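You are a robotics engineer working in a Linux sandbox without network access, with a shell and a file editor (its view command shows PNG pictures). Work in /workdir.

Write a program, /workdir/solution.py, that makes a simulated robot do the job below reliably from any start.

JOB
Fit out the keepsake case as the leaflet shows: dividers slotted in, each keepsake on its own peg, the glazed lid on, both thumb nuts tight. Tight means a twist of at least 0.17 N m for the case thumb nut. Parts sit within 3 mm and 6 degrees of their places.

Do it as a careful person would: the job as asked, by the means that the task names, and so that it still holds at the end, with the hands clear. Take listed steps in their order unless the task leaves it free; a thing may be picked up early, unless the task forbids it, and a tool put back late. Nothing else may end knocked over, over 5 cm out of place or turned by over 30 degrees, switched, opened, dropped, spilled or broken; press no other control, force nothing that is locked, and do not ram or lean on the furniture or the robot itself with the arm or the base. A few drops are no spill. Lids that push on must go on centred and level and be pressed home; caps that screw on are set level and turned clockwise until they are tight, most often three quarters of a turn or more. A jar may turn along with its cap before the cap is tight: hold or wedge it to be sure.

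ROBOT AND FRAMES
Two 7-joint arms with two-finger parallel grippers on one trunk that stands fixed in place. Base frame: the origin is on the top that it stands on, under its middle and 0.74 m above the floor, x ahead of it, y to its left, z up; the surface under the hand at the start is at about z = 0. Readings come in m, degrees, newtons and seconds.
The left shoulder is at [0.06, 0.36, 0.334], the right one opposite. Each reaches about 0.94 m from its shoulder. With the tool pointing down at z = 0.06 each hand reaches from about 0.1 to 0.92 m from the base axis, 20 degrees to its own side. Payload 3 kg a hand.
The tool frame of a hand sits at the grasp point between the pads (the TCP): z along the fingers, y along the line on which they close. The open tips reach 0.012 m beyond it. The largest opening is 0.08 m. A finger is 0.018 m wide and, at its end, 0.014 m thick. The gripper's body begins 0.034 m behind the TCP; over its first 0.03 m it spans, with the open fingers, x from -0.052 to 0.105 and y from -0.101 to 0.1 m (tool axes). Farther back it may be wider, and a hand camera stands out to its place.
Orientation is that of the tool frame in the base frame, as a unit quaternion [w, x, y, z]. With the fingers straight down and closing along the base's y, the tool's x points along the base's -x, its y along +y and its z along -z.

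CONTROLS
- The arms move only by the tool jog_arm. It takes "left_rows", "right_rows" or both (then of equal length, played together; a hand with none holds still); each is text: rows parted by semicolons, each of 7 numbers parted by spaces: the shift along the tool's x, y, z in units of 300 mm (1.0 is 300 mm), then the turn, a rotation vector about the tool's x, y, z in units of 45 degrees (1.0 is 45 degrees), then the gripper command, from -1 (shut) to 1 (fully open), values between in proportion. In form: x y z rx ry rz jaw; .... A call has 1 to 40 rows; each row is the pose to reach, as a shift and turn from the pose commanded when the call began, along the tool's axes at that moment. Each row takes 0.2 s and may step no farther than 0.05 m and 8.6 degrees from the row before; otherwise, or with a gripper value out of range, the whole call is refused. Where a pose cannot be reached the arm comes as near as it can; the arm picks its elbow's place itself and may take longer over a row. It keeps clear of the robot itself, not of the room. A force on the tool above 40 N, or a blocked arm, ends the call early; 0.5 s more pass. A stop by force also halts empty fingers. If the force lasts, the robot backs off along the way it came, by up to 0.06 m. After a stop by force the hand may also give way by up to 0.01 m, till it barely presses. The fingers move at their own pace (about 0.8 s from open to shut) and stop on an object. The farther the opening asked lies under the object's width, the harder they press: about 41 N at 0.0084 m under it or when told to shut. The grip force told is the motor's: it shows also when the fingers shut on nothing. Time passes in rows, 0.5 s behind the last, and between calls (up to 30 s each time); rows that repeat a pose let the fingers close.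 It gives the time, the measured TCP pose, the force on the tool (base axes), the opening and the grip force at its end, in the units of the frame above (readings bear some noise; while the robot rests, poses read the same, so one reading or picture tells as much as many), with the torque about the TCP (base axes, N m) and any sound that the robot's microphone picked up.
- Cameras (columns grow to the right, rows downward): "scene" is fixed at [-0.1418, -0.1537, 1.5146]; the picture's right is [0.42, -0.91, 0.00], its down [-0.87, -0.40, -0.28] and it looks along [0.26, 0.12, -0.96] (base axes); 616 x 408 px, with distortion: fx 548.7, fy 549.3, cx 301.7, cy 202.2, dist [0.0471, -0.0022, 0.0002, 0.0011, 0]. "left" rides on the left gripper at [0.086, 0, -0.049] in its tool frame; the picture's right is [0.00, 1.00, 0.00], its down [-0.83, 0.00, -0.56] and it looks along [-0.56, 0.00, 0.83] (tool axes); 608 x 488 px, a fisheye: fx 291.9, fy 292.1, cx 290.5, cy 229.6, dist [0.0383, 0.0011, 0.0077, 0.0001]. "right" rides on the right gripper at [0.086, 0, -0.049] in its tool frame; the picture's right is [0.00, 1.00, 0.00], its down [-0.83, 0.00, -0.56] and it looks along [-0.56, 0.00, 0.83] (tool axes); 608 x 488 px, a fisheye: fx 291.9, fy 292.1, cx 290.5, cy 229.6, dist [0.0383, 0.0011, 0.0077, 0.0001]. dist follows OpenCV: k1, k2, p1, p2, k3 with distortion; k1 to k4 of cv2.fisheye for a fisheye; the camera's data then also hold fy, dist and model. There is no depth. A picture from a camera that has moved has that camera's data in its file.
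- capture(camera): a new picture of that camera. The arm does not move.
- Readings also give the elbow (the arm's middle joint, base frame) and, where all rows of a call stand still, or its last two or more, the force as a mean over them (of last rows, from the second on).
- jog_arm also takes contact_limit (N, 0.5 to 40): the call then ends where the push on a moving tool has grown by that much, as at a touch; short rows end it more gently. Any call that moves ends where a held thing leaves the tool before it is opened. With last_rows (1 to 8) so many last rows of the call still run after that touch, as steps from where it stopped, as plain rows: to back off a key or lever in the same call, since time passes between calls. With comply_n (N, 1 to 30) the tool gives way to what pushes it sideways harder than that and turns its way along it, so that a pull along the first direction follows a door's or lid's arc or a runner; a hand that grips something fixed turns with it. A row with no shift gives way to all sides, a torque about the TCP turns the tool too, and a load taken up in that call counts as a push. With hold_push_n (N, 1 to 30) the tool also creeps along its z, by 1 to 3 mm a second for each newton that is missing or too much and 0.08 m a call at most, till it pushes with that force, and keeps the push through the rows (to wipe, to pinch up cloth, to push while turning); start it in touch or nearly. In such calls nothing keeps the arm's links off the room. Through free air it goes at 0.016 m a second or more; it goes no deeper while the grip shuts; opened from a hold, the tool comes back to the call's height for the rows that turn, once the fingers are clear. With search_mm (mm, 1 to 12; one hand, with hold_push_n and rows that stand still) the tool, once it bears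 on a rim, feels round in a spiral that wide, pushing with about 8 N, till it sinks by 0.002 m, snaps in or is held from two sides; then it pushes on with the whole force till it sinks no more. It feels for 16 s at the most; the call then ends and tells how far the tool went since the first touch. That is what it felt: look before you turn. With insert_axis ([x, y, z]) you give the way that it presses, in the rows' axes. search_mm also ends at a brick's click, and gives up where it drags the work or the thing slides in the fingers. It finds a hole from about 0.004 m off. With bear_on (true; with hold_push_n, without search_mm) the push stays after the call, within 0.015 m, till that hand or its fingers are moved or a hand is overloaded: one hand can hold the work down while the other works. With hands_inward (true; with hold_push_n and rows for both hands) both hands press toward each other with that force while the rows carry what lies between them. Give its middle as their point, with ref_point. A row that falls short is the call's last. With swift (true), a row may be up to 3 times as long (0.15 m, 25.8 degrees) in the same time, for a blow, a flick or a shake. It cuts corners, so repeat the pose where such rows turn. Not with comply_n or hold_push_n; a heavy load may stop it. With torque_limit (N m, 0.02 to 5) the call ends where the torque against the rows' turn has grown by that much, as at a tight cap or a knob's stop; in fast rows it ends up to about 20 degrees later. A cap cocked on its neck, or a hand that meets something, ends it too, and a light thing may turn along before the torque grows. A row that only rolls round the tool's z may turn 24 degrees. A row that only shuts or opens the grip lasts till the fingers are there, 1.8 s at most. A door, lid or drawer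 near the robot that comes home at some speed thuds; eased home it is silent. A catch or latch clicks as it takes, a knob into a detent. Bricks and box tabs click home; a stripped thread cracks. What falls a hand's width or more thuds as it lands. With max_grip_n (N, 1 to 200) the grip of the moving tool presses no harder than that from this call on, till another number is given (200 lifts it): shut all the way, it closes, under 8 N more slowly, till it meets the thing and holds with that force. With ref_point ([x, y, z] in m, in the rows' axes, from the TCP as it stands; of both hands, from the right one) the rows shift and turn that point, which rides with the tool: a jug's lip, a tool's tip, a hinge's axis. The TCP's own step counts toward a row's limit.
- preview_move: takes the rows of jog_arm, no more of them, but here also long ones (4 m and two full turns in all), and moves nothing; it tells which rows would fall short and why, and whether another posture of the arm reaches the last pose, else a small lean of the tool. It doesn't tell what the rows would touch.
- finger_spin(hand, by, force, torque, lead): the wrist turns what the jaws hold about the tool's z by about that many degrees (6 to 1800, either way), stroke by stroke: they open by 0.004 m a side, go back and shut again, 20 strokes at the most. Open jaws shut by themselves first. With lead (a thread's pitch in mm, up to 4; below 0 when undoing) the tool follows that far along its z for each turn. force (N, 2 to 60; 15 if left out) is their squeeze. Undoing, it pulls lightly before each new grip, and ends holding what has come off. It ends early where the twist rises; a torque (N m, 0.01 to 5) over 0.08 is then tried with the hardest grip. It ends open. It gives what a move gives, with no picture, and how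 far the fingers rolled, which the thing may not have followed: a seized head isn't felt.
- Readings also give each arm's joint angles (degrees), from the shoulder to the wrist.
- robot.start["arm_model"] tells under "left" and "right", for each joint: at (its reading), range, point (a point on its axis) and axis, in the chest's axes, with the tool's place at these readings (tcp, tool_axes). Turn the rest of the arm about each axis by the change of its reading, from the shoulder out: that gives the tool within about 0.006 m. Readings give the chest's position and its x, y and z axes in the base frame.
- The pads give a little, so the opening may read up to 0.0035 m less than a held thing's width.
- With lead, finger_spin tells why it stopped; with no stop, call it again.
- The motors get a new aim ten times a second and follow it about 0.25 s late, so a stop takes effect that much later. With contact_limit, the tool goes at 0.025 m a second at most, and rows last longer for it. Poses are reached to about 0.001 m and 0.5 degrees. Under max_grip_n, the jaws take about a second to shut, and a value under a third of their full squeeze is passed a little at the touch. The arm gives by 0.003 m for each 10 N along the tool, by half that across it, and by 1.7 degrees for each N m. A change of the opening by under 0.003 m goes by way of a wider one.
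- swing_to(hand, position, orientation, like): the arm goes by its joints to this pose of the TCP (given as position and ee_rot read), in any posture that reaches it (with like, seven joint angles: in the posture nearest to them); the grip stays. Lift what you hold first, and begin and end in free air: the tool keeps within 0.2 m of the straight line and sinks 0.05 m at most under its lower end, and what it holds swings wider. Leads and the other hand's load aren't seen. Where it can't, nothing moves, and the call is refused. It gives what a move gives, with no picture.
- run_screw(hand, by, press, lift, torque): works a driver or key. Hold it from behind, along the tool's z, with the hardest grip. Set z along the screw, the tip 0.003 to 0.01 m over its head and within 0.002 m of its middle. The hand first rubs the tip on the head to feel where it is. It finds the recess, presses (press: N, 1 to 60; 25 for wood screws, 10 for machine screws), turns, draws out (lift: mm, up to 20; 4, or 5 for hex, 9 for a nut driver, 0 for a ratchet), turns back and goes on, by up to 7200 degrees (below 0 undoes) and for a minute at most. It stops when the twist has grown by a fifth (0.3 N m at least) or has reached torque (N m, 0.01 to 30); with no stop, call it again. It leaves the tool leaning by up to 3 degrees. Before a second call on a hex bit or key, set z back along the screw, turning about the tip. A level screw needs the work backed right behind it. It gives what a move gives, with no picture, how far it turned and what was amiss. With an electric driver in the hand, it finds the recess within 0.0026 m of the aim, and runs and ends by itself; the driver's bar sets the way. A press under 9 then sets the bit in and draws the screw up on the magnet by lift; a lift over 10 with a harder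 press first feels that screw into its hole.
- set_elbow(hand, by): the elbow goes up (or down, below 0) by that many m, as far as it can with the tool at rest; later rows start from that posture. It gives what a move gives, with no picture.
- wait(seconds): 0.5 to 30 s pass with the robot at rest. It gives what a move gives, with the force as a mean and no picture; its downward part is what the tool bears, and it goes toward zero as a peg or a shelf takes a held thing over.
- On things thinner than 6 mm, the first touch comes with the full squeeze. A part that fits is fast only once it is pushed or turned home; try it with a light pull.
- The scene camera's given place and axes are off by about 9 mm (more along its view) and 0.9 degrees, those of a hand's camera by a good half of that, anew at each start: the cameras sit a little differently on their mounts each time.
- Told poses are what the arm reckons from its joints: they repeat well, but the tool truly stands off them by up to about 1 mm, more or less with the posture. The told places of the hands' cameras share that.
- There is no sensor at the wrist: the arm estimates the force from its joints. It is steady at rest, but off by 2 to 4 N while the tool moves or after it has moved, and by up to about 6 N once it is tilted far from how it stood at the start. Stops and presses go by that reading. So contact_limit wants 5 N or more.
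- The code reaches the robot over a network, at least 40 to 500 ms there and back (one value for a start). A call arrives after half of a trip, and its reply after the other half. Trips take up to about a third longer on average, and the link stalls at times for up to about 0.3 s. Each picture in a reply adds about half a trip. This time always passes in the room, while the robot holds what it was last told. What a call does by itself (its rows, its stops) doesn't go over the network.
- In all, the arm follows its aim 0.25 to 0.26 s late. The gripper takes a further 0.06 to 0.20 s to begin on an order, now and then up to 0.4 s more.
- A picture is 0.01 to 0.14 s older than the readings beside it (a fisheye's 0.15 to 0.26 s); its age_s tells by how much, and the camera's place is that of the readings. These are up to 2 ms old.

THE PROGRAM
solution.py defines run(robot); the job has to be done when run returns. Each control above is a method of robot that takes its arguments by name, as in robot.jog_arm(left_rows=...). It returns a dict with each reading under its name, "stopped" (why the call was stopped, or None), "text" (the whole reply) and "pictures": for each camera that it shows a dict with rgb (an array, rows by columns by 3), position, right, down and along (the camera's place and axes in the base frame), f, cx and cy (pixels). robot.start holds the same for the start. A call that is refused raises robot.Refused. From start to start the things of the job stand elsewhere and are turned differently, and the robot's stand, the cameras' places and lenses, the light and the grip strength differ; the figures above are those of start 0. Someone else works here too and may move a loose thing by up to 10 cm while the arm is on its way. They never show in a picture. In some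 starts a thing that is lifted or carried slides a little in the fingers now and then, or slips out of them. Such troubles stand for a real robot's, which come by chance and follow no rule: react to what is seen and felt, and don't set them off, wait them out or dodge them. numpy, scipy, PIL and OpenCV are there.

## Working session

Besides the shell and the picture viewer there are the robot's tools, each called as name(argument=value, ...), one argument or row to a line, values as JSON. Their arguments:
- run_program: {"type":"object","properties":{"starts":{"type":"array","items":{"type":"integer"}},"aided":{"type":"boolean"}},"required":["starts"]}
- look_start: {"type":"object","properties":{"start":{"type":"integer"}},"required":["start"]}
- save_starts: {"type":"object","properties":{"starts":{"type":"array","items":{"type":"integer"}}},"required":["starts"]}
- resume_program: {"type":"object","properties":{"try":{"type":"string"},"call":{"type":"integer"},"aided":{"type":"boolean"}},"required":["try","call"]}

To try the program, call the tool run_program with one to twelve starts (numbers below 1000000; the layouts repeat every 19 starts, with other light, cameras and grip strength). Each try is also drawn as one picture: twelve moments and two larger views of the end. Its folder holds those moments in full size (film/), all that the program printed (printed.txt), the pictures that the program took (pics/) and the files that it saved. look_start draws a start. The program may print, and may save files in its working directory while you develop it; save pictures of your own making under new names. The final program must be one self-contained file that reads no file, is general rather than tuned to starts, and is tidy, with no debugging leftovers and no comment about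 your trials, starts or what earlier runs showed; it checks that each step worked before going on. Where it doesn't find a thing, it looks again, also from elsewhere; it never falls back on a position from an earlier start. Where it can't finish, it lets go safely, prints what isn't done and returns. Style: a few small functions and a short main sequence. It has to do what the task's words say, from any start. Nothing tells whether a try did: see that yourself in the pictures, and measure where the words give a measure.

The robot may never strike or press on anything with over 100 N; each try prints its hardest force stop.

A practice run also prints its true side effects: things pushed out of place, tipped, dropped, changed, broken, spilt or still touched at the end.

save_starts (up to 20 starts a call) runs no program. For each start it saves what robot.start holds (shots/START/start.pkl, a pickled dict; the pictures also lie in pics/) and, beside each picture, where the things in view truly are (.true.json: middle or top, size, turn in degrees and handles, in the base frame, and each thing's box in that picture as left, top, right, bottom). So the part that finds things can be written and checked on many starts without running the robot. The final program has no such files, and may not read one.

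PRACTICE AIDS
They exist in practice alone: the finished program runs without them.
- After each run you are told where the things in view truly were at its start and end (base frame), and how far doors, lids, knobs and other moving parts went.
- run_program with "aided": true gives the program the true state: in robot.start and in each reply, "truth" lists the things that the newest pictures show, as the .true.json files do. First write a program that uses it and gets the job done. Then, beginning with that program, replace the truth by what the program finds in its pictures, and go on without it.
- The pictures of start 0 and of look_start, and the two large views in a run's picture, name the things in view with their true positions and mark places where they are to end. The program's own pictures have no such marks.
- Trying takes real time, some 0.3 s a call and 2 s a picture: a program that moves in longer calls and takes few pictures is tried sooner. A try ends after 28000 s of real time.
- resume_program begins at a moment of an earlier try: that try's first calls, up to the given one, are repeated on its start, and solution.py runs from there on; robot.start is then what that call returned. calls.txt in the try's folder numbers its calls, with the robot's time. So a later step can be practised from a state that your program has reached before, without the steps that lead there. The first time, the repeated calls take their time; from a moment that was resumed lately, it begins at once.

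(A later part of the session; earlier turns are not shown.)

```bash
cd /workdir/dev; cat p4_arm.py p5_bench.py p6_survey.py
```

```text
# ---------------------------------------------------------------- arms

OPEN = 0.08
SLACK = np.array([0.5 * MM] * 3 + [0.3] * 3)


def rows_between(stances, step, turn):
    """Stances along straight lines through the given ones, no farther apart than step and turn."""
    rows = []
    for start, end in itertools.pairwise(np.array(stances, float)):
        count = np.ceil(max(np.linalg.norm((end - start)[:3]) / step, np.abs(end - start)[3:].sum() / turn) - 1e-6)
        rows.extend(np.linspace(start, end, int(count) + 1)[1:])
    return rows or [stances[-1]]


def raised(stance, by):
    return stance + [0, 0, by, 0, 0, 0]


class Arm:
    """One arm. Its measured stance (at) stays within SLACK of the one last asked for (aim)."""

    def __init__(self, robot, side):
        self.robot, self.side = robot, side
        self.sign = 1 if side == "left" else -1
        self.shoulder = np.array(robot.start["arm_model"][side]["point"][0][:2])
        self.gap, self.mount = OPEN, None
        self.read(robot.start)
        self.aim = self.at

    def read(self, reply):
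        w, *xyz = reply[self.side + "_ee_rot"]
        self.tool = frame(*reply[self.side + "_position"])
        self.tool[:3, :3] = Rotation.from_quat([*xyz, w]).as_matrix()
        self.at = self.stance(self.tool)
        self.opening = reply[self.side + "_opening"]
        return reply

    def polar(self, point):
        x, y = point[:2] - self.shoulder
        return np.array([np.hypot(x, y), np.degrees(np.arctan2(y, x))])

    def easy_yaw(self, point):
        """The yaw at which the wrist is in the middle of its range."""
        return self.polar(point)[1] - 45 * self.sign

    def stance(self, tool):
        return stance_of(tool, self.easy_yaw(tool[:3, 3]))

    def strain(self, stance):
        """A cost for how near a stance is to the limits of reach and of the wrist."""
        wrist = apply(tool_frame(stance), [0, 0, -0.21])
        radius, twist = self.polar(wrist)[0], abs(stance[3] - self.easy_yaw(stance))
        if twist > 152 or not 0.24 < radius < 0.82:
            return np.inf
        return (twist / 110) ** 4 + 30 * max(0, 0.32 - radius, radius - 0.7)

    def text(self, rows):
        moves = [inverse(tool_frame(self.aim)) @ tool_frame(row) for row in rows]
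        numbers = [(*move[:3, 3] / 0.3, *Rotation.from_matrix(move[:3, :3]).as_rotvec(degrees=True) / 45,
                    2 * self.gap / OPEN - 1) for move in moves]
        return {self.side + "_rows": "; ".join(" ".join(f"{value:.6f}" for value in row) for row in numbers)}

    def jog(self, rows, **options):
        """Play rows; tells whether they all ran."""
        for first in range(0, len(rows), 40):
            chunk = rows[first:first + 40]
            stopped = self.read(self.robot.jog_arm(**self.text(chunk), **options))["stopped"]
            astray = np.any(np.abs(self.at - chunk[-1]) > 16 * SLACK)
            self.aim = self.at if stopped or astray else chunk[-1]
            if "left the tool" in str(stopped):
                raise Trouble("it slipped out of the fingers")
            if stopped or astray:
                return False
        return True

    def move(self, *stances, step=0.04, turn=8.0, **options):
        """Go in straight lines through free air."""
        if not self.jog(rows_between([self.aim, *stances], step, turn), **options):
            raise Trouble(f"the {self.side} hand did not get through")
        self.aim = self.at + np.clip(self.aim - self.at, -SLACK, SLACK)

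    def arc(self, start, end):
        """Stances from start to end that swing round the shoulder."""
        ends = [np.r_[self.polar(stance), stance[2:]] for stance in (start, end)]
        count = int(np.linalg.norm((end - start)[:3]) / 0.038) + 2
        return [np.r_[self.shoulder + apply(frame(yaw=azimuth), [radius, 0, 0])[:2], rest]
                for radius, azimuth, *rest in np.linspace(*ends, count)]

    def reaches(self, stances):
        rows = rows_between([self.aim, *stances], 0.04, 12)
        rows = [rows[index] for index in np.unique(np.linspace(0, len(rows) - 1, 40).round().astype(int))]
        return "every row is in reach" in self.robot.preview_move(**self.text(rows))

    def grip(self, gap, force=200):
        self.gap = float(np.clip(gap, 0, OPEN))
        self.jog([self.aim] * 3, max_grip_n=force)

    def lower(self, stance, step, limit):
        """Feel down to stance; tells how much higher the hand stays."""
        self.jog(rows_between([self.aim, raised(stance, -2 * MM)], step, 8), contact_limit=limit)
        return self.at[2] - stance[2]

    def look(self):
        self.read(self.robot.wait(seconds=0.5))
        picture = self.robot.capture(camera=self.side)["pictures"][self.side]
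        return View(picture, self.opening, np.eye(4) if self.mount is None else self.mount)


# ---------------------------------------------------------------- the bench and the room on it

HAND_BODY = np.vstack([Block(box).skin(spacing * MM) for *box, spacing in [
    (0, 0, 30, 202, -36, -34, 5), (0, 0, 46, 202, -105, -44, 10), (-38, 0, 28, 32, -46, -45, 5), (84, 0, 24, 26, -45, -40, 5),
    (26, 0, 158, 36, -100, -55, 12), (0, 0, 110, 110, -300, -105, 25)]])
Move = namedtuple("Move", "cost arm stances plan")


def hand_points(gap):
    fingers = [(x, side * (gap / 2 + out * finger_thickness(z)), z) for z in np.linspace(-0.033, 0.012, 16)
               for x in (-0.009, 0, 0.009) for side in (-1, 1) for out in (0, 0.5, 1)]
    return np.vstack([fingers, HAND_BODY])


class Thing:
    """A loose thing with its seat in the case; its pose is None while nobody knows where it is."""

    def __init__(self, name, seat=None):
        self.name, self.kind, self.shape, self.seat = name, KINDS[name], KINDS[name].shape, seat
        self.pose, self.seated, self.doubtful, self.misses = None, False, False, 0


class Bench:
    """Both arms and all that stands on the table. One arm works at a time; the other is parked."""

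    def __init__(self, robot, parts):
        self.robot, self.parts = robot, parts
        self.arms = [Arm(robot, "left"), Arm(robot, "right")]
        self.case, self.mat, self.walls = Thing("case"), None, []
        self.fixtures = [(MAST, frame()), *[(ARM_BASE, frame(*arm.shoulder)) for arm in self.arms]]
        self.load, self.in_hand, self.width = None, None, 0.0
        self.unsure = False

    def place_case(self, pose):
        self.case.pose = level(pose, MAT_Z)
        for part in self.parts:
            if part.seated:
                part.pose = self.case.pose @ part.seat

    def outfit(self):
        """The case with the dividers and the lid that it has so far."""
        return Assembly((CASE, frame()), *[(part.shape, part.seat) for part in self.parts if part.seated and not part.kind.round])

    def obstacles(self, without=None):
        things = [thing for thing in (self.case, *self.parts) if thing.pose is not None]
        studs = [] if self.case.pose is None else [(STUDS, self.case.pose)]
        return self.fixtures + studs + [(thing.shape, thing.pose) for thing in things if thing not in (without, self.load)]

    def in_front(self, of):
        """What may hide a part of a thing."""
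        return self.obstacles(of) + [(MAT, self.mat @ frame(z=-MM))]

    def ground(self, points):
        """The height of the mat or the table under points."""
        if self.mat is None:
            return MAT_Z
        return MAT_Z * np.all(np.abs(apply(inverse(self.mat), points)[..., :2]) < MAT.halves[0, :2], axis=-1)

    def clearance(self, points, without=None):
        return np.min([shape.distance(apply(inverse(pose), points)) for shape, pose in self.obstacles(without) + self.walls], axis=0)

    def room(self, points, without=None):
        """How far points stay from all that stands about; below zero if they touch it or the ground."""
        if np.any(points[:, 2] < self.ground(points) + 0.4 * MM):
            return -1.0
        return self.clearance(points, without).min()

    def cramp(self, tools, gap, without=None):
        """A cost for how tight it gets for the hand at these tool frames."""
        points = hand_points(gap)
        room = self.room(np.vstack([apply(tool, points) for tool in tools]), without)
        return 4 * np.exp(-room / 0.006) if room > MM else np.inf

    def hidden(self, part, tool):
        """Whether something stands between the camera and the part's foot."""
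        return self.room(np.linspace((part.pose @ part.kind.middle)[:3, 3], (tool @ CAMERA_MOUNT)[:3, 3], 30), part) < 0.012

    def route(self, arm, stance):
        """The lowest roomy way for the hand and its load to go up, over, and down to stance."""
        points = hand_points(arm.gap)[::2]
        if self.load:
            points = np.vstack([points, apply(self.in_hand, self.load.shape.skin()[::3])])
        ways = []
        for height, turn_first in itertools.product((0.12, 0.16, 0.22, 0.29, 0.36), (None, True, False)):
            start, end = (raised(at, max(0, height - at[2])) for at in (arm.aim, stance))
            bend = start if turn_first is None else np.r_[start[:3], end[3:]] if turn_first else np.r_[end[:3], start[3:]]
            way = arm.arc(start, bend) + arm.arc(bend, end)
            passed = np.vstack([apply(tool_frame(row), points) for row in rows_between(way, 0.05, 15)])
            ways.append((self.room(passed), way + [stance]))
            if ways[-1][0] > 0.012:
                break
        return max(ways, key=lambda way: way[0])[1]

    def travel(self, stance):
        self.arm.move(*self.route(self.arm, stance))

    def park(self):
        self.travel(np.array([0.40, 0.55 * self.arm.sign, 0.38, 0, 0, 0]))

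    def use(self, arm):
        if arm is not self.arm:
            self.park()
            self.arm = arm

    def choose(self, options, arms=None, gap=None):
        """Of options (cost, tool frames to pass, plan), go to the start of the best one that an arm can do.

        arms gives each arm that may be used a cost; without it, the working arm goes on.
        """
        moves = []
        for (cost, tools, plan), (arm, extra) in itertools.product(options, (arms or {self.arm: 0}).items()):
            stances = [arm.stance(tool) for tool in tools]
            strain = max(arm.strain(stance) for stance in stances)
            moves.append(Move(cost + extra + strain + 0.7 * (arm is not self.arm), arm, stances, plan))
        for move in sorted((move for move in moves if move.cost < 50), key=lambda move: move.cost)[:30]:
            self.use(move.arm)
            move.arm.gap = gap or move.arm.gap
            route = self.route(move.arm, move.stances[0])
            if move.arm.reaches(route + move.stances):
                move.arm.move(*route)
                return move
        raise Trouble("no hand finds room to get there")


# ---------------------------------------------------------------- looking round

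LOOKOUTS = [
    {"left": [(0.44, 0.45, 0.30, 0, 25), (0.42, 0.15, 0.30, 0, 25), (0.30, 0.0, 0.30, -10, 35)],
     "right": [(0.49, -0.17, 0.30, 0, 25), (0.30, -0.08, 0.30, 10, 35), (0.30, 0.12, 0.30, 10, 35)]},
    {"left": [(0.36, 0.55, 0.24, 30, 25), (0.52, 0.48, 0.24, 0, 0), (0.42, 0.22, 0.22, -30, 25), (0.20, 0.08, 0.22, -80, 15)],
     "right": [(0.54, -0.28, 0.22, 45, 0), (0.40, -0.30, 0.22, 0, 25), (0.42, 0.0, 0.22, 30, 25), (0.20, -0.08, 0.22, 80, 15)]},
]


def look_from(bench, stances):
    views = []
    for tool in map(tool_frame, stances):
        try:
            bench.choose([(bench.cramp([tool], OPEN), [tool], None)], gap=OPEN)
            views.append(bench.arm.look())
        except Trouble as trouble:
            print("No look from there:", trouble)
    return views


def search(bench, thing, sights):
    """Look for a thing all over the table; its pose becomes None if it is not to be seen."""
    kind, thing.pose = thing.kind, None
    free = (spot for spot in likely_spots(kind, sights) if not kind.round or bench.room(spot[None, :3, 3]) > 4 * MM)
    found = [examine(kind, spot, sights, bench.ground, bench.obstacles()) for spot in itertools.islice(free, 4)]
    thing.pose = max(found, key=lambda each: each[0])[1]
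    thing.doubtful = thing.pose is not None and kind.round and lean(thing.pose) > 1


def calibrate(bench, views):
    """Learn how the working arm's camera sits on its mount, from pictures of the case."""
    arm, kind, case = bench.arm, bench.case.kind, bench.case.pose
    if case is None:
        sights = [Sight(view, bench.fixtures) for view in views]
        rough = [rough_poses(kind, spot, sights, bench.ground)[0] for spot in itertools.islice(likely_spots(kind, sights), 3)]
        case = level(max(rough, key=lambda each: each.gain).pose, MAT_Z)
    (x, y), side = case[:2, 3], -arm.sign
    stances = [(x + 0.04, y, 0.2, 0, 15), (x + 0.01, y, 0.11, 0, 10), (x, y + side * 0.045, 0.12, side * 90),
               (x - 0.02, y, 0.11, side * 180)]
    arm.mount, case = fit_mount(look_from(bench, stances), case)
    bench.place_case(case @ frame(yaw=180 * (np.sin(np.radians(heading(case))) > 0)))
    for view in views:
        view.camera = view.told @ arm.mount


def find_mat(bench, views):
    """Find the mat, and with it the leaflet and the wall behind it."""
    kind, sights = KINDS["mat"], [Sight(view, bench.obstacles()) for view in views]
    rough, = rough_poses(kind, next(likely_spots(kind, sights)), sights, lambda points: 0)
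    bench.mat = fit(MAT, level(rough.pose, 0), views, (8, 8, 0.1), (0.01, 0.01, 2), (12, 4, 1), bench.obstacles()).pose
    behind = frame(*bench.mat[:2, 3], 0, wrap(heading(bench.mat), 180)) @ frame(0.1855)
    bench.fixtures.append((LEAFLET, behind @ frame(z=0.005, pitch=30)))
    bench.walls.append((WALL, behind))


def make_out(bench, views):
    """Find the case, and all loose parts that do not show where they were."""
    if bench.mat is None:
        find_mat(bench, views)
    sights = [Sight(view, bench.fixtures, bench.mat) for view in views]
    case = fit(bench.outfit(), bench.case.pose, views, (3, 3, 0.5), (0.1, 0.1, 1))
    if case.support < 0.5:
        search(bench, bench.case, sights)
        case = case._replace(pose=case.pose if bench.case.pose is None else bench.case.pose)
    bench.place_case(case.pose)
    for part in bench.parts:
        if part.pose is not None and not part.seated and likeness(part.kind, part.pose[None], sights)[1] < 0.3:
            part.pose = None
    for sight, (shape, pose) in itertools.product(sights, bench.obstacles()[len(bench.fixtures):]):
        sight.cover(shape, pose)
    for part in sorted((part for part in bench.parts if part.pose is None), key=lambda part: part.kind.round):
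        search(bench, part, sights)
        for sight in sights if part.pose is not None else ():
            sight.cover(part.shape, part.pose)


def survey(bench):
    """Look over the table with both hands; if something is missing, look from elsewhere and begin afresh."""
    views, bench.unsure = [], False
    for lookouts in LOOKOUTS:
        for part in bench.parts if views else ():
            part.pose = part.pose if part.seated else None
        for arm in sorted(bench.arms, key=lambda arm: arm is not bench.arm):
            bench.use(arm)
            seen = look_from(bench, lookouts[arm.side])
            if arm.mount is None:
                calibrate(bench, seen)
            views += seen
        make_out(bench, views)
        if all(part.pose is not None for part in bench.parts):
            return


def note_holders(bench):
    """The dividers stand in little blocks that stay behind."""
    for part in bench.parts:
        if "divider" in part.name and part.pose is not None:
            bench.fixtures += [(HOLDER, part.pose @ frame(side * 0.72 * part.shape.halves[0, 0])) for side in (-1, 1)]


def viewpoints(bench, part, views):
    """Places from which to look at a part, the cheaper the more they differ from those of the views so far."""
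    for yaw, pitch in itertools.product(range(0, 360, 30), (-15, 0, 20)):
        tool = tool_frame([*(part.pose @ part.kind.middle)[:3, 3], yaw, pitch]) @ frame(z=-0.07 if part.kind.round else -0.14)
        alike = sum(max(0, 1 - apart(tool @ CAMERA_MOUNT, view.told)[0] / 0.16) for view in views)
        yield bench.cramp([tool], OPEN) + 4 * bench.hidden(part, tool) + 6 * alike + abs(pitch) / 60, [tool], None


def look_closer(bench, part):
    """Look from three sides at where a part was, and find anew where and how it rests."""
    views, before = [], part.pose @ part.kind.middle
    for arms in (dict.fromkeys(bench.arms, 0), None, None):
        bench.choose(viewpoints(bench, part, views), arms, OPEN)
        views.append(bench.arm.look())
    search(bench, part, [Sight(view, bench.obstacles(part), bench.mat) for view in views])
    part.doubtful = part.doubtful and apart(before, part.pose @ part.kind.middle)[0] > 0.03


def locate(bench, part):
    """Make sure where and how a part rests."""
    for _ in range(4):
        if part.pose is None or bench.unsure:
            survey(bench)
        if part.pose is not None and part.doubtful:
            look_closer(bench, part)
        if part.pose is not None and not part.doubtful:
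            return
    raise Trouble("it is nowhere to be seen")
```

```bash
cd /workdir/dev; cat p7_steps.py
```

```text
# ---------------------------------------------------------------- taking a part

APPROACH = 0.11


def upright_grips(kind):
    """Tool frames, in the part's frame, from which it can go straight into the case."""
    if kind.round:
        return [frame(z=kind.hold, yaw=yaw) @ FINGERS_DOWN for yaw in range(0, 360, 15)]
    return [frame(x, y, kind.hold, yaw) @ FINGERS_DOWN for x, y in kind.handles for yaw in (0, 180)]


def slanted_grips(part):
    """Tool frames for a keepsake or nut that lies on its side or stands in a tight place."""
    yaws = heading(inverse(part.pose), 2) + np.arange(0, 360, 15 if lean(part.pose) % 170 < 45 else 180)
    for yaw, slant, shift, back in itertools.product(yaws, range(-177, 180, 3), (0, 4 * MM), (3 * MM, 7 * MM)):
        yield frame(z=part.kind.waist + shift, yaw=yaw, pitch=slant) @ FINGERS_DOWN @ frame(z=-back)


def set_down_pose(kind, in_hand):
    """The cost and the tool frame for setting a held thing down at the origin: standing if can be, else lying."""
    best, hand, skin = (np.inf, None), hand_points(kind.gap), apply(in_hand, kind.shape.skin())
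    for tool, pitch in PITCHED:
        points, tilt = apply(tool, skin), lean(tool @ in_hand)
        cost = abs(pitch) / 50 + (tilt / 6 if tilt < 16 else 9 + abs(tilt - 90) / 10)
        if cost < best[0] and apply(tool, hand)[:, 2].min() > points[:, 2].min() + 3 * MM:
            best = cost, frame(*-points.mean(0)[:2], -points[:, 2].min()) @ tool
    return best


PITCHED = [(tool_frame([0, 0, 0, 0, pitch]), pitch) for pitch in sorted(range(-45, 66, 3), key=abs)]


def grip_options(bench, part, grips, upright):
    for grip in grips:
        tool = part.pose @ grip
        _, pitch, roll = stance_of(tool)[3:]
        if -40 < pitch < 60 and abs(roll) < 12 and tool[2, 2] < 0:
            tools = [tool @ frame(z=-back) for back in (APPROACH, 0.06, 0.04, 0.02, 0)]
            cost = bench.cramp(tools, part.kind.gap, part) + abs(pitch) / 50 + abs(roll) / 6
            if cost < np.inf:
                cost += 2 * bench.hidden(part, tool) + (0 if upright else set_down_pose(part.kind, inverse(grip))[0])
                yield cost, tools[::4], grip


def approach(bench, part):
    """Bring a hand to a short way from the part. Returns its grip, and whether that lets it put the part in."""
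    seat = bench.case.pose @ part.seat
    far = {arm: min(8, arm.strain(np.r_[seat[:3, 3], arm.easy_yaw(seat[:3, 3]), 0, 0])) for arm in bench.arms}
    try:
        move = bench.choose(grip_options(bench, part, upright_grips(part.kind), True), far, part.kind.gap)
        return move.plan, far[move.arm] < 8
    except Trouble:
        if not part.kind.round:
            raise
    options = grip_options(bench, part, slanted_grips(part), False)
    return bench.choose(options, dict.fromkeys(bench.arms, 0), part.kind.gap).plan, False


def check_bench(bench, view, wanted):
    """Notice things that are no longer where they were."""
    sight = Sight(view, bench.fixtures + [(CASE, bench.case.pose)], bench.mat)
    for part in bench.parts:
        if not part.seated and part.pose is not None and likeness(part.kind, part.pose[None], [sight])[1] < -0.45:
            part.pose, bench.unsure = (part.pose, False) if part is wanted else (None, True)
            raise Trouble(f"the {part.name} is no longer where it was")


def close_in(bench, part, grip):
    """Bring the fingers round the part in steps, keeping it in sight."""
    arm, before, views = bench.arm, part.pose, []
    for back, options in ((0.04, {}), (0, {"contact_limit": 10}), (0, {"contact_limit": 10})):
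        views.append(arm.look())
        check_bench(bench, views[-1], part)
        pose = sharpen(part.kind, before, views, bench.in_front(part)).pose
        if fit(part.shape, pose, views[-1:], 0.5, 0.2, (1,), bench.in_front(part)).support < 0.3:
            raise Trouble("it is not where it was")
        part.pose = pose
        arm.move(arm.stance(pose @ grip @ frame(z=-back)), step=0.02, **options)


def take(bench, part):
    """Grip and lift a part. Tells whether it can go into the case in this grip."""
    grip, direct = approach(bench, part)
    close_in(bench, part, grip)
    arm = bench.arm
    in_hand = inverse(arm.tool) @ part.pose
    arm.grip(0, part.kind.force)
    arm.grip(0, part.kind.force)
    if arm.opening < 1.5 * MM:
        arm.grip(part.kind.gap)
        raise Trouble("the fingers shut on nothing")
    bench.load, bench.width = part, arm.opening
    bench.in_hand = frame(y=-(in_hand @ grip)[1, 3]) @ in_hand
    part.pose = None
    arm.move(raised(arm.aim, 0.02), step=0.005)
    return direct


# ---------------------------------------------------------------- putting it down or in

def look_at_load(bench):
    """Find how the load sits in the fingers: as before, unless a slide or a turn suits the picture far better."""
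    view, kind = bench.arm.look(), bench.load.kind
    held = Assembly((kind.shape, bench.in_hand))
    shift, turn = ((0.15, 0.05, 0.2), (0.3, 0.3, 0.01)) if kind.round else ((1, 0.5, 0.15), (0.3, 0.1, 0.5))
    found = fit(held, view.tool, [view], shift, turn, (6, 3, 1))
    slipped = max((fit(held, view.tool @ frame(z=slide, pitch=pitch), [view], (0.7, 0.4, 1.5), (2, 3, 0.5), (10, 4, 1))
                   for slide, pitch in ((0, 0), (6 * MM, 0), (0, -8), (0, 8), (0, -18), (0, 18))), key=lambda each: each.support)
    if slipped.support > found.support + 0.15:
        found = slipped
    if found.support < 0.4:
        raise Trouble("it does not show in the fingers as it should")
    bench.in_hand = inverse(view.tool) @ found.pose @ bench.in_hand
    return view


def let_go(bench):
    """Open the fingers a little and draw them back."""
    arm = bench.arm
    arm.grip(arm.opening + (3.5 * MM if bench.load and bench.load.kind.round else 0.012))
    bench.load = None
    for back, step in ((0.02, 0.005), (0.045, 0.02)):
        arm.move(arm.stance(tool_frame(arm.aim) @ frame(z=-back)), step=step)


def free_spots(bench, count=10):
    """Flat places with the most room about them."""
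    spots = np.array([(x, y, 0.02) for x in np.arange(0.2, 0.5, 0.02) for y in np.arange(-0.24, 0.4, 0.02)])
    spots = spots[np.ptp(bench.ground(spots[:, None] + 0.035 * SPOKES), axis=1) == 0]
    merit = np.minimum(bench.clearance(spots), 0.08) - 0.1 * np.abs(spots[:, 1])
    return [frame(x, y, bench.ground(np.array([x, y, 0]))) for x, y, _ in spots[np.argsort(-merit)[:count * 4:4]]]


def set_down(bench):
    """Put the load on a free spot, upright if the grip allows, to take it anew."""
    part, arm = bench.load, bench.arm
    tool = set_down_pose(part.kind, bench.in_hand)[1]
    options = []
    for spot, yaw in itertools.product(free_spots(bench), range(0, 360, 30)):
        down = spot @ frame(yaw=yaw) @ tool
        tools = [frame(z=0.04) @ down, down, down @ frame(z=-0.065)]
        room = bench.clearance(apply(down @ bench.in_hand, part.shape.skin())).min()
        options.append((bench.cramp(tools, part.kind.gap) + (np.inf if room < 0.01 else 0), tools, None))
    stance = bench.choose(options).stances[1]
    arm.move(raised(stance, 0.01), step=0.015, contact_limit=8)
    arm.lower(raised(stance, -2 * MM), MM, 6)
    part.pose, part.doubtful = arm.tool @ bench.in_hand, True
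    let_go(bench)


def seat_options(bench, part):
    """Ways to hold the part in its seat, by the room that they leave for the hand; a low keepsake may lean a little."""
    kind, hand = part.kind, hand_points(bench.arm.opening + 1.5 * MM)
    unturned = frame(yaw=-heading(FINGERS_DOWN @ bench.in_hand)) if kind.round else np.eye(4)
    leans = (0, -2.5, 2.5, -5, 5) if kind.role == "keepsake" and kind.hold < 0.028 else (0,)
    for yaw, roll in itertools.product(range(0, 360, 15) if kind.round else (0, 180), leans):
        seat = part.seat @ frame(yaw=yaw) @ frame(z=0.006, roll=roll) @ frame(z=-0.006) @ unturned
        tool = bench.case.pose @ seat @ inverse(bench.in_hand)
        room = bench.room(np.vstack([apply(frame(z=over) @ tool, hand) for over in (1.5 * MM, 0.012)]))
        if room > -2 * MM:
            yield 1.5 * max(0, 3 - room / MM) + abs(roll) / 10, [frame(z=kind.hover) @ tool, tool], seat


def take_aim(bench, part):
    """Hover over the seat and look at both the part and the case; returns the stance that seats it."""
    arm = bench.arm
    for _ in range(3):
        before = bench.in_hand
        seat = bench.choose(seat_options(bench, part)).plan
        view = look_at_load(bench)
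        hiding = [(part.shape, view.tool @ bench.in_hand)] + [(each.shape, each.pose) for each in bench.parts if each.seated and each.kind.round]
        case = fit(bench.outfit(), bench.case.pose, [view], (2.5, 2.5, 0.7), (0.15, 0.15, 0.7), (12, 4, 1), hiding)
        if case.support < 0.5:
            bench.unsure = True
            raise Trouble("the case is not where it was")
        bench.place_case(case.pose)
        if np.all(apart(before, bench.in_hand) < (3 * MM, 4)):
            break
    return arm.stance(case.pose @ seat @ inverse(bench.in_hand) @ inverse(view.tool) @ arm.tool)


def goes_in(bench, kind, goal):
    """Lower the load from just over its seat, and tell whether it got there."""
    arm, before = bench.arm, bench.in_hand
    arm.move(raised(goal, kind.entry + 4 * MM), step=0.01, contact_limit=10)
    if kind.round:
        return arm.lower(goal, MM, 7) < (kind.entry + 2 * MM if kind.role == "nut" else 4.5 * MM)
    if kind.role == "divider":
        # An end that catches on the rim turns the divider in the fingers before much force shows.
        if arm.lower(raised(goal, kind.entry - 7 * MM), 1.4 * MM, 8) > 2 * MM:
            return False
        look_at_load(bench)
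        if apart(before, bench.in_hand)[1] > 4:
            return False
    return arm.lower(goal, 1.4 * MM, 12) < 3.5 * MM


def insert(bench, part):
    """Lower the part into its seat; where it catches, lift it, take aim again and try a little to one side."""
    for _ in range(5):
        goal = take_aim(bench, part)
        if part.misses > 1:
            goal[:2] += (1.6 * MM if part.kind.round else 0.7 * MM) * SPOKES[part.misses * 23 % 60, :2]
        if goes_in(bench, part.kind, goal):
            return
        part.misses += 1
        bench.arm.move(raised(goal, part.kind.hover), step=0.005)
    raise Trouble("it does not go in")


def check_seat(bench, part):
    """Look whether the part sits in its seat."""
    arm = bench.arm
    arm.grip(0.05)
    view, seat = arm.look(), bench.case.pose @ part.seat
    found = fit(part.shape, seat, [view], 1, (1.5, 1.5, 0.01) if part.kind.round else 0.3, (4, 1), bench.obstacles(part))
    if found.support < 0.4 or np.any(apart(seat, found.pose) > (3 * MM, 6)):
        raise Trouble("it does not sit in its place")
    part.seated, part.pose = True, seat


# ---------------------------------------------------------------- the thumb nuts

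TWIST = 0.26


def tighten(bench, part):
    """Spin the nut down its stud until the twist is reached."""
    arm, seat = bench.arm, bench.case.pose @ part.seat
    nut, bench.load = arm.tool @ bench.in_hand, None
    for by in (360, 1080, 1080, 1080, 1080):
        reply = arm.read(bench.robot.finger_spin(hand=arm.side, by=by, force=20, torque=TWIST, lead=1.0))
        arm.aim, arm.gap = arm.at, arm.opening
        guess = frame(*arm.at[:2], max(seat[2, 3], nut[2, 3] - reply["fingers rolled"] / 360 * MM))
        found = fit(part.shape, guess, [arm.look()], (1.5, 1.5, 1), (0.1, 0.1, 0.01))
        if found.support < 0.5:
            raise Trouble("it did not take the thread")
        nut = found.pose
        if reply["fingers rolled"] < by - 1 and nut[2, 3] < seat[2, 3] + 2 * MM:
            bench.place_case(frame(*(nut - seat)[:3, 3]) @ bench.case.pose)
            return
        arm.move(np.r_[nut[:2, 3], nut[2, 3] + part.kind.hold, arm.aim[3], 0, 0])
    raise Trouble("it does not come tight")


# ---------------------------------------------------------------- the job

def leaflet_parts():
    """The parts in the leaflet's order, with their seats; the case's x runs to the right, its y to the back."""
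    keepsakes = ["urchin shell", "pine cone", "thread reel", "table bell",
                 "bottle cork", "chess pawn", "toy lighthouse", "painted egg"]
    return [Thing("long divider", frame(z=FLOOR)),
            *[Thing("short divider", frame(x, 0, FLOOR, 90)) for x in (-CELL, CELL, 0)],
            *[Thing(name, frame((n % 4 - 1.5) * CELL, (0.5 - n // 4) * CELL, FLOOR)) for n, name in enumerate(keepsakes)],
            Thing("lid", frame(z=RIM)),
            *[Thing("thumb nut", frame(x, 0, RIM + LID_HEIGHT)) for x in (STUD_X, -STUD_X)]]


def free_hand(bench):
    """After trouble: set down what the hand still holds, and back away."""
    arm = bench.arm
    arm.read(bench.robot.wait(seconds=0.5))
    try:
        if bench.load and arm.opening > max(0.6 * bench.width, 0.8 * MM):
            arm.move(raised(arm.aim, 0.03), step=0.005)
            return set_down(bench)
        bench.load = None
        arm.move(arm.stance(tool_frame(arm.aim) @ frame(z=-0.04)), step=0.01)
    except Trouble as trouble:
        print("The hand does not come free:", trouble)
        bench.unsure = True


def install(bench, part):
    """Get one part into its place, looking for it again and trying anew after any trouble."""
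    for _ in range(8):
        try:
            if bench.load:
                set_down(bench)
            locate(bench, part)
            if not take(bench, part):
                look_at_load(bench)
                continue
            insert(bench, part)
            if part.kind.role == "nut":
                tighten(bench, part)
            let_go(bench)
            return check_seat(bench, part)
        except Trouble as trouble:
            print(f"{part.name}: {trouble}")
            part.doubtful = True
            free_hand(bench)
    raise Trouble(f"the {part.name} could not be put in its place")


def run(robot):
    bench = Bench(robot, leaflet_parts())
    try:
        for bench.arm in bench.arms:
            bench.arm.move(raised(bench.arm.aim, max(0, 0.37 - bench.arm.aim[2])))
            bench.park()
        survey(bench)
        note_holders(bench)
        for part in bench.parts:
            install(bench, part)
        bench.park()
        print("The case is fitted out.")
    except (Trouble, robot.Refused) as trouble:
        print(f"Stopped: {trouble}. Not done:", ", ".join(part.name for part in bench.parts if not part.seated))
```

```bash
cd /workdir/dev; cat hook.py devlib.py g1.py f2.py f1.py
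```

```text
# ---------------------------------------------------------------- DEV ONLY
import pickle, time, traceback, builtins, resource
np.set_printoptions(precision=4, suppress=True, linewidth=250)
def P(T): return np.r_[T[:3,3]*1000,Rotation.from_matrix(T[:3,:3]).as_euler('ZYX',degrees=True)].round(1).tolist()
def mm(v): return (v*[1e3,1e3,1e3,1,1,1]).round(1).tolist()
TN={'case':'keepsake case','lid':'glazed case lid','thumb nut':'case thumb nut'}
LOG=open('log.txt','w',buffering=1); DEV=dict(fits=[],states=[],depth=0)
def log(*a): builtins.print('#%d t%.0f'%(DEV['spy'].n,DEV['spy'].last['time_s']),*a,file=LOG)
def print(*a): log('PRINT',*a); builtins.print(*a)
class Spy:
    def __init__(s, robot):
        s.r=robot; s.start=robot.start; s.Refused=robot.Refused; s.n=0; s.shots={}; s.last=robot.start; s.truth={}; DEV['spy']=s; s.note(robot.start)
    def note(s,r):
        names={t['name'] for t in r.get('truth') or []}
        b=DEV.get('bench')
        for n in names:
            new=[t for t in r['truth'] if t['name']==n]; old=s.truth.get(n)
            if old and not (b and b.load and TN.get(b.load.name,b.load.name)==n):
                for t in new:
                    o=min(old,key=lambda o:np.linalg.norm(np.subtract(o['centre'],t['centre'])))
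                    if np.linalg.norm(np.subtract(o['centre'],t['centre']))>.0025 and len(new)<=len(old) and not (b and DEV.get('part') and TN.get(DEV['part'].name,DEV['part'].name)==n and t['centre'][2]>.025 and abs(t['centre'][0]-b.case.pose[0,3])<.08): log('TRUTH-CHANGE',n,o['centre'],'->',t['centre'],'tilt',t['tilt'])
            if old and len(new)<len(old): 
                for t in new: old=sorted(old,key=lambda o:np.linalg.norm(np.subtract(o['centre'],t['centre'])))[1:]
                new=new+old
            s.truth[n]=new
    def __getattr__(s,name):
        def call(**kw):
            r=getattr(s.r,name)(**kw); s.n+=1
            if name=='capture':
                h=kw['camera']; c={k:v for k,v in r['pictures'][h].items() if k!='rgb'}; c.update(truth=r.get('truth'),hand=h,opening=s.last.get(h+'_opening'),call=s.n)
                s.shots[s.n]=c; s.note(r)
            elif name!='preview_move':
                s.last=r
                extra=[l[:200] for l in r['text'].split('\n') if l.strip() and not l.startswith(('left_','right_','chest','time_s','truth','stops so far')) and 'joints allow' not in l and 'as much as was asked' not in l]
                if extra or (r['stopped'] and 'as much as was asked' not in r['stopped']): log(name,'STOP' if r['stopped'] else '',r['stopped'],extra)
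            elif 'every row is in reach' not in r: log('preview',r['text'][:160].replace('\n',' '))
            return r
        return call
def nearest_truth(name,c):
    ts=DEV['spy'].truth.get(TN.get(name,name))
    return min(ts,key=lambda t:np.linalg.norm(np.subtract(t['centre'],c))) if ts else None
def terr(thing,pose=None):
    pose=thing.pose if pose is None else pose
    if pose is None: return 'NONE '+str([(t['centre'],t['tilt']) for t in DEV['spy'].truth.get(TN.get(thing.name,thing.name),[])])
    c=(pose@thing.kind.middle)[:3,3]; t=nearest_truth(thing.name,c)
    if t is None: return 'at %s tilt %d'%((c*1e3).round().tolist(),lean(pose))
    e=(c-t['centre'])*1e3; bad=np.linalg.norm(e[:2])>6 or abs(lean(pose)-t['tilt'])>15
    return '%sat %s err %s tilt %d/%d'%('BAD ' if bad else '',(c*1e3).round().tolist(),e.round(1).tolist(),lean(pose),t['tilt'])
def state(b):
    return dict(call=DEV['spy'].n,arm=b.arm.side,mounts=[a.mount for a in b.arms],gaps=[a.gap for a in b.arms],case=b.case.pose,mat=b.mat,parts=[(p.pose,p.seated) for p in b.parts],fix=[(('leaflet' if s is LEAFLET else 'holder'),p) for s,p in b.fixtures[3:]])
def dump(): pickle.dump(dict(shots=DEV['spy'].shots,states=DEV['states']),open('meta.pkl','wb'))
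def watch(name,after=None,before=None,owner=None):
    old=getattr(owner,name) if owner else globals()[name]
    def new(*a,**k):
        n=len(DEV['fits']); pre=before(*a) if before else None
        try: r=old(*a,**k)
        except Trouble as e:
            log(name,'TROUBLE',e,' '.join(DEV['fits'][n:][-12:])); raise
        if after:
            m=after(r,pre,*a)
            if m is not None: log(name,m,'|',' '.join(DEV['fits'][n:][-12:]))
        return r
    setattr(owner,name,new) if owner else globals().__setitem__(name,new)
_fit=fit
def fit(*a,**k):
    r=_fit(*a,**k); DEV['fits'].append('%s%.2f/%d'%('' if lean(r.pose)<3 else '%d:'%lean(r.pose),r.support,r.count)); DEV['fit']=r; return r
def pre_install(b,p):
    DEV['part']=p; DEV['states'].append(state(b)); dump(); log('=====',p.name,'cpu %.0f'%time.process_time())
def held(b): return str(P(FINGERS_DOWN@b.in_hand))+' '+terr(b.load,b.arm.tool@b.in_hand)
watch('search',lambda r,_,b,t,s: t.name+' '+terr(t))
watch('calibrate',lambda r,_,b,v: '%s mount %s case %s'%(b.arm.side,P(b.arm.mount),P(b.case.pose)))
watch('install',None,pre_install)
watch('approach',lambda r,_,b,p: '%s %s direct %s'%(b.arm.side,mm(b.arm.aim),r[1]))
watch('close_look',lambda r,_,b,p: terr(p))
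watch('close_in',lambda r,_,b,p,g,v: terr(p))
watch('take',lambda r,_,b,p: 'width %.1f in hand %s'%(b.width*1e3,P(FINGERS_DOWN@b.in_hand)))
watch('look_at_load',lambda r,pre,b: 'change %s %s'%(P(inverse(pre)@b.in_hand),terr(b.load,b.arm.tool@b.in_hand)),lambda b:b.in_hand)
watch('take_aim',lambda r,_,b,p: 'goal %s case %s %s'%(mm(r),P(b.case.pose)[:4],(nearest_truth('case',np.zeros(3)) or {}).get('centre')))
watch('lower',lambda r,_,a,s,*k: 'left %.1f lag %s F %s'%(r*1e3,mm(a.at-s)[:4],DEV['spy'].last[a.side+'_contact_force']),owner=Arm)
watch('set_down',lambda r,p,b: terr(p),lambda b:b.load)
watch('check_seat',lambda r,_,b,p: terr(p)+' fit '+str(P(inverse(p.pose)@DEV['fit'].pose)))
watch('tighten',lambda r,_,b,p: str(DEV['spy'].truth.get('case thumb nut')))
watch('make_out',lambda r,_,b,v: 'mat %s case %s'%(P(b.mat),P(b.case.pose)))
_Bench=Bench
class Bench(_Bench):
    def __init__(s,*a): super().__init__(*a); DEV['bench']=s
_run=run
def run(robot):
    robot=Spy(robot)
    try: globals().get('main',_run)(robot)
    except Exception: print(traceback.format_exc())
    log('END cpu %.0f rss %.0f MB'%(time.process_time(),resource.getrusage(resource.RUSAGE_SELF).ru_maxrss/1e3)); dump()
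import pickle, glob, sys, time, json, os
D=os.path.dirname(os.path.abspath(__file__))
for f in sorted(glob.glob(D+'/p[0-9]_*.py')): exec(compile(open(f).read(),f,'exec'))
np.set_printoptions(precision=4,suppress=True,linewidth=200)
def grid(ims,n,out='/tmp/a.png'):
    h=max(i.shape[0] for i in ims); w=max(i.shape[1] for i in ims)
    W=np.zeros((h*((len(ims)+n-1)//n),w*n,3),np.uint8)
    for k,i in enumerate(ims): W[k//n*h:k//n*h+i.shape[0],k%n*w:k%n*w+i.shape[1]]=i
    cv2.imwrite(out,W)
def overlay(view,items,size=None,out=300,label='',gain=1.0):
    """items: (shape,pose); crop round the first unless size is None"""
    pts=[view.project(apply(p,edge_scan(s,p,view)[0])) for s,p in items]
    if size is None: o=np.zeros(2); sc=out/608; w,h=608,488
    else:
        s,p=items[0]; c=apply(p,[0,0,getattr(s,'height',0.02)/2]); w=h=size/np.linalg.norm(c-view.camera[:3,3])*300; o=view.project(c)-w/2; sc=out/w
    im=cv2.warpAffine(view.image[...,::-1],np.array([[sc,0,-o[0]*sc],[0,sc,-o[1]*sc]]),(int(w*sc),int(h*sc)),flags=cv2.INTER_CUBIC)
    im=(255*(np.clip(im,0,255)/255)**(1/gain)).astype(np.uint8)
    for q,col in zip(pts,itertools.cycle([(0,255,0),(0,0,255),(255,255,0)])):
        for p in q: cv2.circle(im,tuple(np.round((p-o)*sc*16).astype(int)),12,col,-1,cv2.LINE_AA,4)
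    im=np.ascontiguousarray(im[::-1,::-1]); cv2.putText(im,label,(3,13),0,.45,(0,255,255),1); return im
def P(T): return np.r_[T[:3,3]*1000,Rotation.from_matrix(T[:3,:3]).as_euler('ZYX',degrees=True)].round(2)
def true_pose(t): return frame(*t['centre'][:2],t['foot_top_z'][0],t['yaw'])
def load(path):
    s=pickle.load(open(path,'rb')); T={}
    for c in s.values():
        for t in c.get('truth') or []: T.setdefault(t['name'],[]); (t not in T[t['name']]) and T[t['name']].append(t)
    return s,T

def loadrun(run):
    d=pickle.load(open(f'{D}/../runs/{run}/shots.pkl','rb'))
    for c in d['shots'].values(): c['rgb']=cv2.imdecode(c['rgb'],1)
    return d

class Run:
    def __init__(s,name):
        s.dir=f'{D}/../runs/{name}'; m=pickle.load(open(s.dir+'/meta.pkl','rb')); s.shots=m['shots']; s.states=m['states']
        s.files=dict(zip(sorted(s.shots),sorted((f for f in glob.glob(s.dir+'/pics/*.png') if not os.path.basename(f).startswith('000')),key=lambda f:int(os.path.basename(f).split('_')[0]))[-len(s.shots):] ))
        s.mounts=dict(zip(('left','right'),s.states[-1]['mounts'])) if s.states else {}
    def view(s,n,mount=None):
        c=dict(s.shots[n]); c['rgb']=cv2.imread(s.files[n])[...,::-1]
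        v=View(c,c['opening'],s.mounts[c['hand']] if mount is None else mount); v.hand=c['hand']; v.n=n; v.truth=c['truth']; return v
def lines(view,segs,col=(0,255,0),sc=1):
    im=cv2.resize(np.uint8(view.image[...,::-1]),None,fx=sc,fy=sc,interpolation=cv2.INTER_CUBIC)
    for a,b in segs:
        p=np.linspace(a,b,40); q=view.project(p); ok=np.linalg.norm((q-view.centre)/view.focal,axis=1)<1.1
        for u in q[ok]: cv2.circle(im,tuple(np.round((u*sc+(sc-1)/2)*16).astype(int)),14,col,-1,cv2.LINE_AA,4)
    return np.ascontiguousarray(im[::-1,::-1])
from devlib import *
from f2 import Fake
from f1 import err
def bench_at(r,k=0):
    st=r.states[k]; b=Bench(Fake,leaflet_parts()); b.mat=st['mat']; b.case.pose=st['case']
    for (n,p) in st['fix']: b.fixtures.append((LEAFLET if n=='leaflet' else HOLDER,p))
    for p,(pose,seated) in zip(b.parts,st['parts']): p.pose,p.seated=pose,seated
    return b
def truths(views):
    T={}
    for v in views:
        for t in v.truth or []: T.setdefault(t['name'],[]); (t not in T[t['name']]) and T[t['name']].append(t)
    return T
if __name__=='__main__':
  for name in ('017_start0','017_start4','017_start6'):
    r=Run(name); b=bench_at(r); b.fixtures=b.fixtures[:4]
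    views=[r.view(n) for n in (8,12,16,33,37,41)]; T=truths(views)
    for p in b.parts: p.pose=None
    sights=[Sight(v,b.obstacles(),b.mat) for v in views]
    for kn in ('long divider','short divider'):
      k=KINDS[kn]
      for spot in itertools.islice(likely_spots(k,sights),5):
        rough=rough_poses(k,spot,sights,b.ground)[0]; sh=sharpen(k,rough.pose,views,b.obstacles())
        g,s=likeness(k,sh.pose[None],sights)
        print(name,kn,P(spot)[[0,1,3]],'rough %.3f %.2f'%rough[:2],err(k,rough.pose,T),'| sharp %.2f gain %.3f %.2f'%(sh.support,g[0],s[0]),err(k,sh.pose,T))
from f1 import *
def parts():
    ps=[Thing('long divider',frame(z=FLOOR))]+[Thing('short divider',frame(x,0,FLOOR,90)) for x in (-CELL,CELL,0)]
    ps+=[Thing(n,frame((i%4-1.5)*CELL,(.5-i//4)*CELL,FLOOR)) for i,n in enumerate(list(SHAPES)[:8])]
    return ps+[Thing('lid',frame(z=RIM))]+[Thing('thumb nut',frame(s*STUD_X,0,RIM+LID_HEIGHT)) for s in (1,-1)]
class Fake:
    start=pickle.load(open('../shots/0/start.pkl','rb'))
def spy():
    g=sys.modules['devlib'].__dict__; o1,o2=g['rough_poses'],g['sharpen']; log=[]
    def fn(*a):
        r=o1(*a); log.append('['+','.join('%.0f'%(1e3*x.gain) for x in r)+']'); return r
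    def sh(*a):
        r=o2(*a); log.append('%d:%.2f'%(lean(r.pose),r.support)); return r
    g['rough_poses'],g['sharpen']=fn,sh; o3=g['search']
    def se(b,t,s):
        del log[:]; t0=time.time(); o3(b,t,s); print('%-15s'%t.name,'NONE' if t.pose is None else err(t.kind,t.pose,TT[0]),' '.join(log),'%.1fs'%(time.time()-t0))
    g['search']=se
TT=[None]
if __name__=='__main__':
  spy()
  for run in sys.argv[1:]:
    s,T=load(f'../runs/{run}/shots.pkl'); views=[]; TT[0]=T; b=Bench(Fake,parts())
    for h in 'lr':
        m,c=fit_mount([View(s[h+'c%d'%i],.08,np.eye(4)) for i in range(4)],true_pose(T['keepsake case'][0])); b.place_case(c)
        views+=[View(s[h+'s%d'%i],.08,m) for i in range(3)]
    make_out(b,views); print('mat',P(b.mat))
from devlib import *
TN={'case':'keepsake case','lid':'glazed case lid','thumb nut':'case thumb nut'}
def err(kind,pose,T):
    c=(pose@kind.middle)[:3,3]; ts=T.get(TN.get(kind.name,kind.name))
    if not ts: return ''
    t=min(ts,key=lambda t:np.linalg.norm(c[:2]-t['centre'][:2]))
    return 'err %s tilt %d/%d'%(((c-t['centre'])*1e3).round(0),lean(pose),t['tilt'])+('' if kind.round else ' yaw %.1f'%wrap(heading(pose)-t['yaw'],180))
if __name__=='__main__':
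  for run in sys.argv[1:]:
    s,T=load(f'../runs/{run}/shots.pkl'); views=[]
    for h in 'rl':
        t0=time.time(); sg=[Sight(View(s[h+'s%d'%i],.08,np.eye(4))) for i in range(3)]; t1=time.time()
        f=find(KINDS['case'],sg,lambda p:MAT_Z); print(h,'case',f[:2],err(KINDS['case'],f.pose,T),t1-t0,time.time()-t1)
        m,c=fit_mount([View(s[h+'c%d'%i],.08,np.eye(4)) for i in range(4)],level(f.pose,MAT_Z)); print(P(m),P(c.pose),c[1:])
        views+=[View(s[h+'s%d'%i],.08,m) for i in range(3)]
    known=[(CASE,c.pose),(MAST,frame()),(ARM_BASE,frame(.06,.36)),(ARM_BASE,frame(.06,-.36))]
    sg=[Sight(v,known) for v in views]
    t0=time.time(); f=find(KINDS['mat'],sg,lambda p:0); print('mat',f[:2],P(f.pose),np.array(T['long divider'][0]['centre'][:2])+[.058,0],time.time()-t0)
    m=fit(MAT,level(f.pose,0),views,(8,8,.1),(.01,.01,2),(12,4,1),known); print(P(m.pose),m[1:]); mat=m.pose
    ground=lambda p: MAT_Z*np.all(np.abs(apply(inverse(mat),p)[...,:2])<MAT.halves[0,:2],axis=-1)
    for x in sg: x.cover(LEAFLET,frame(mat[0,3]+.1855,mat[1,3],.005,0,30))
    for n in ['lid','long divider']+['short divider']*3+list(SHAPES)+['thumb nut']:
        t0=time.time(); k=KINDS[n]; f=find(k,sg,ground); print('%-15s gain %.3f share %.2f'%(n,*f[:2]),err(k,f.pose,T),'%.1fs'%(time.time()-t0))
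        for x in sg: x.cover(k.shape,f.pose)
    for n in ['short divider']+list(SHAPES):
        f=find(KINDS[n],sg,ground); print('  ghost',n,'%.3f %.2f'%f[:2],end='')
    print()
    grid([np.uint8(x.view.image*(.4+.6*x.open[...,None]))[::-1,::-1,::-1] for x in sg],3)
```

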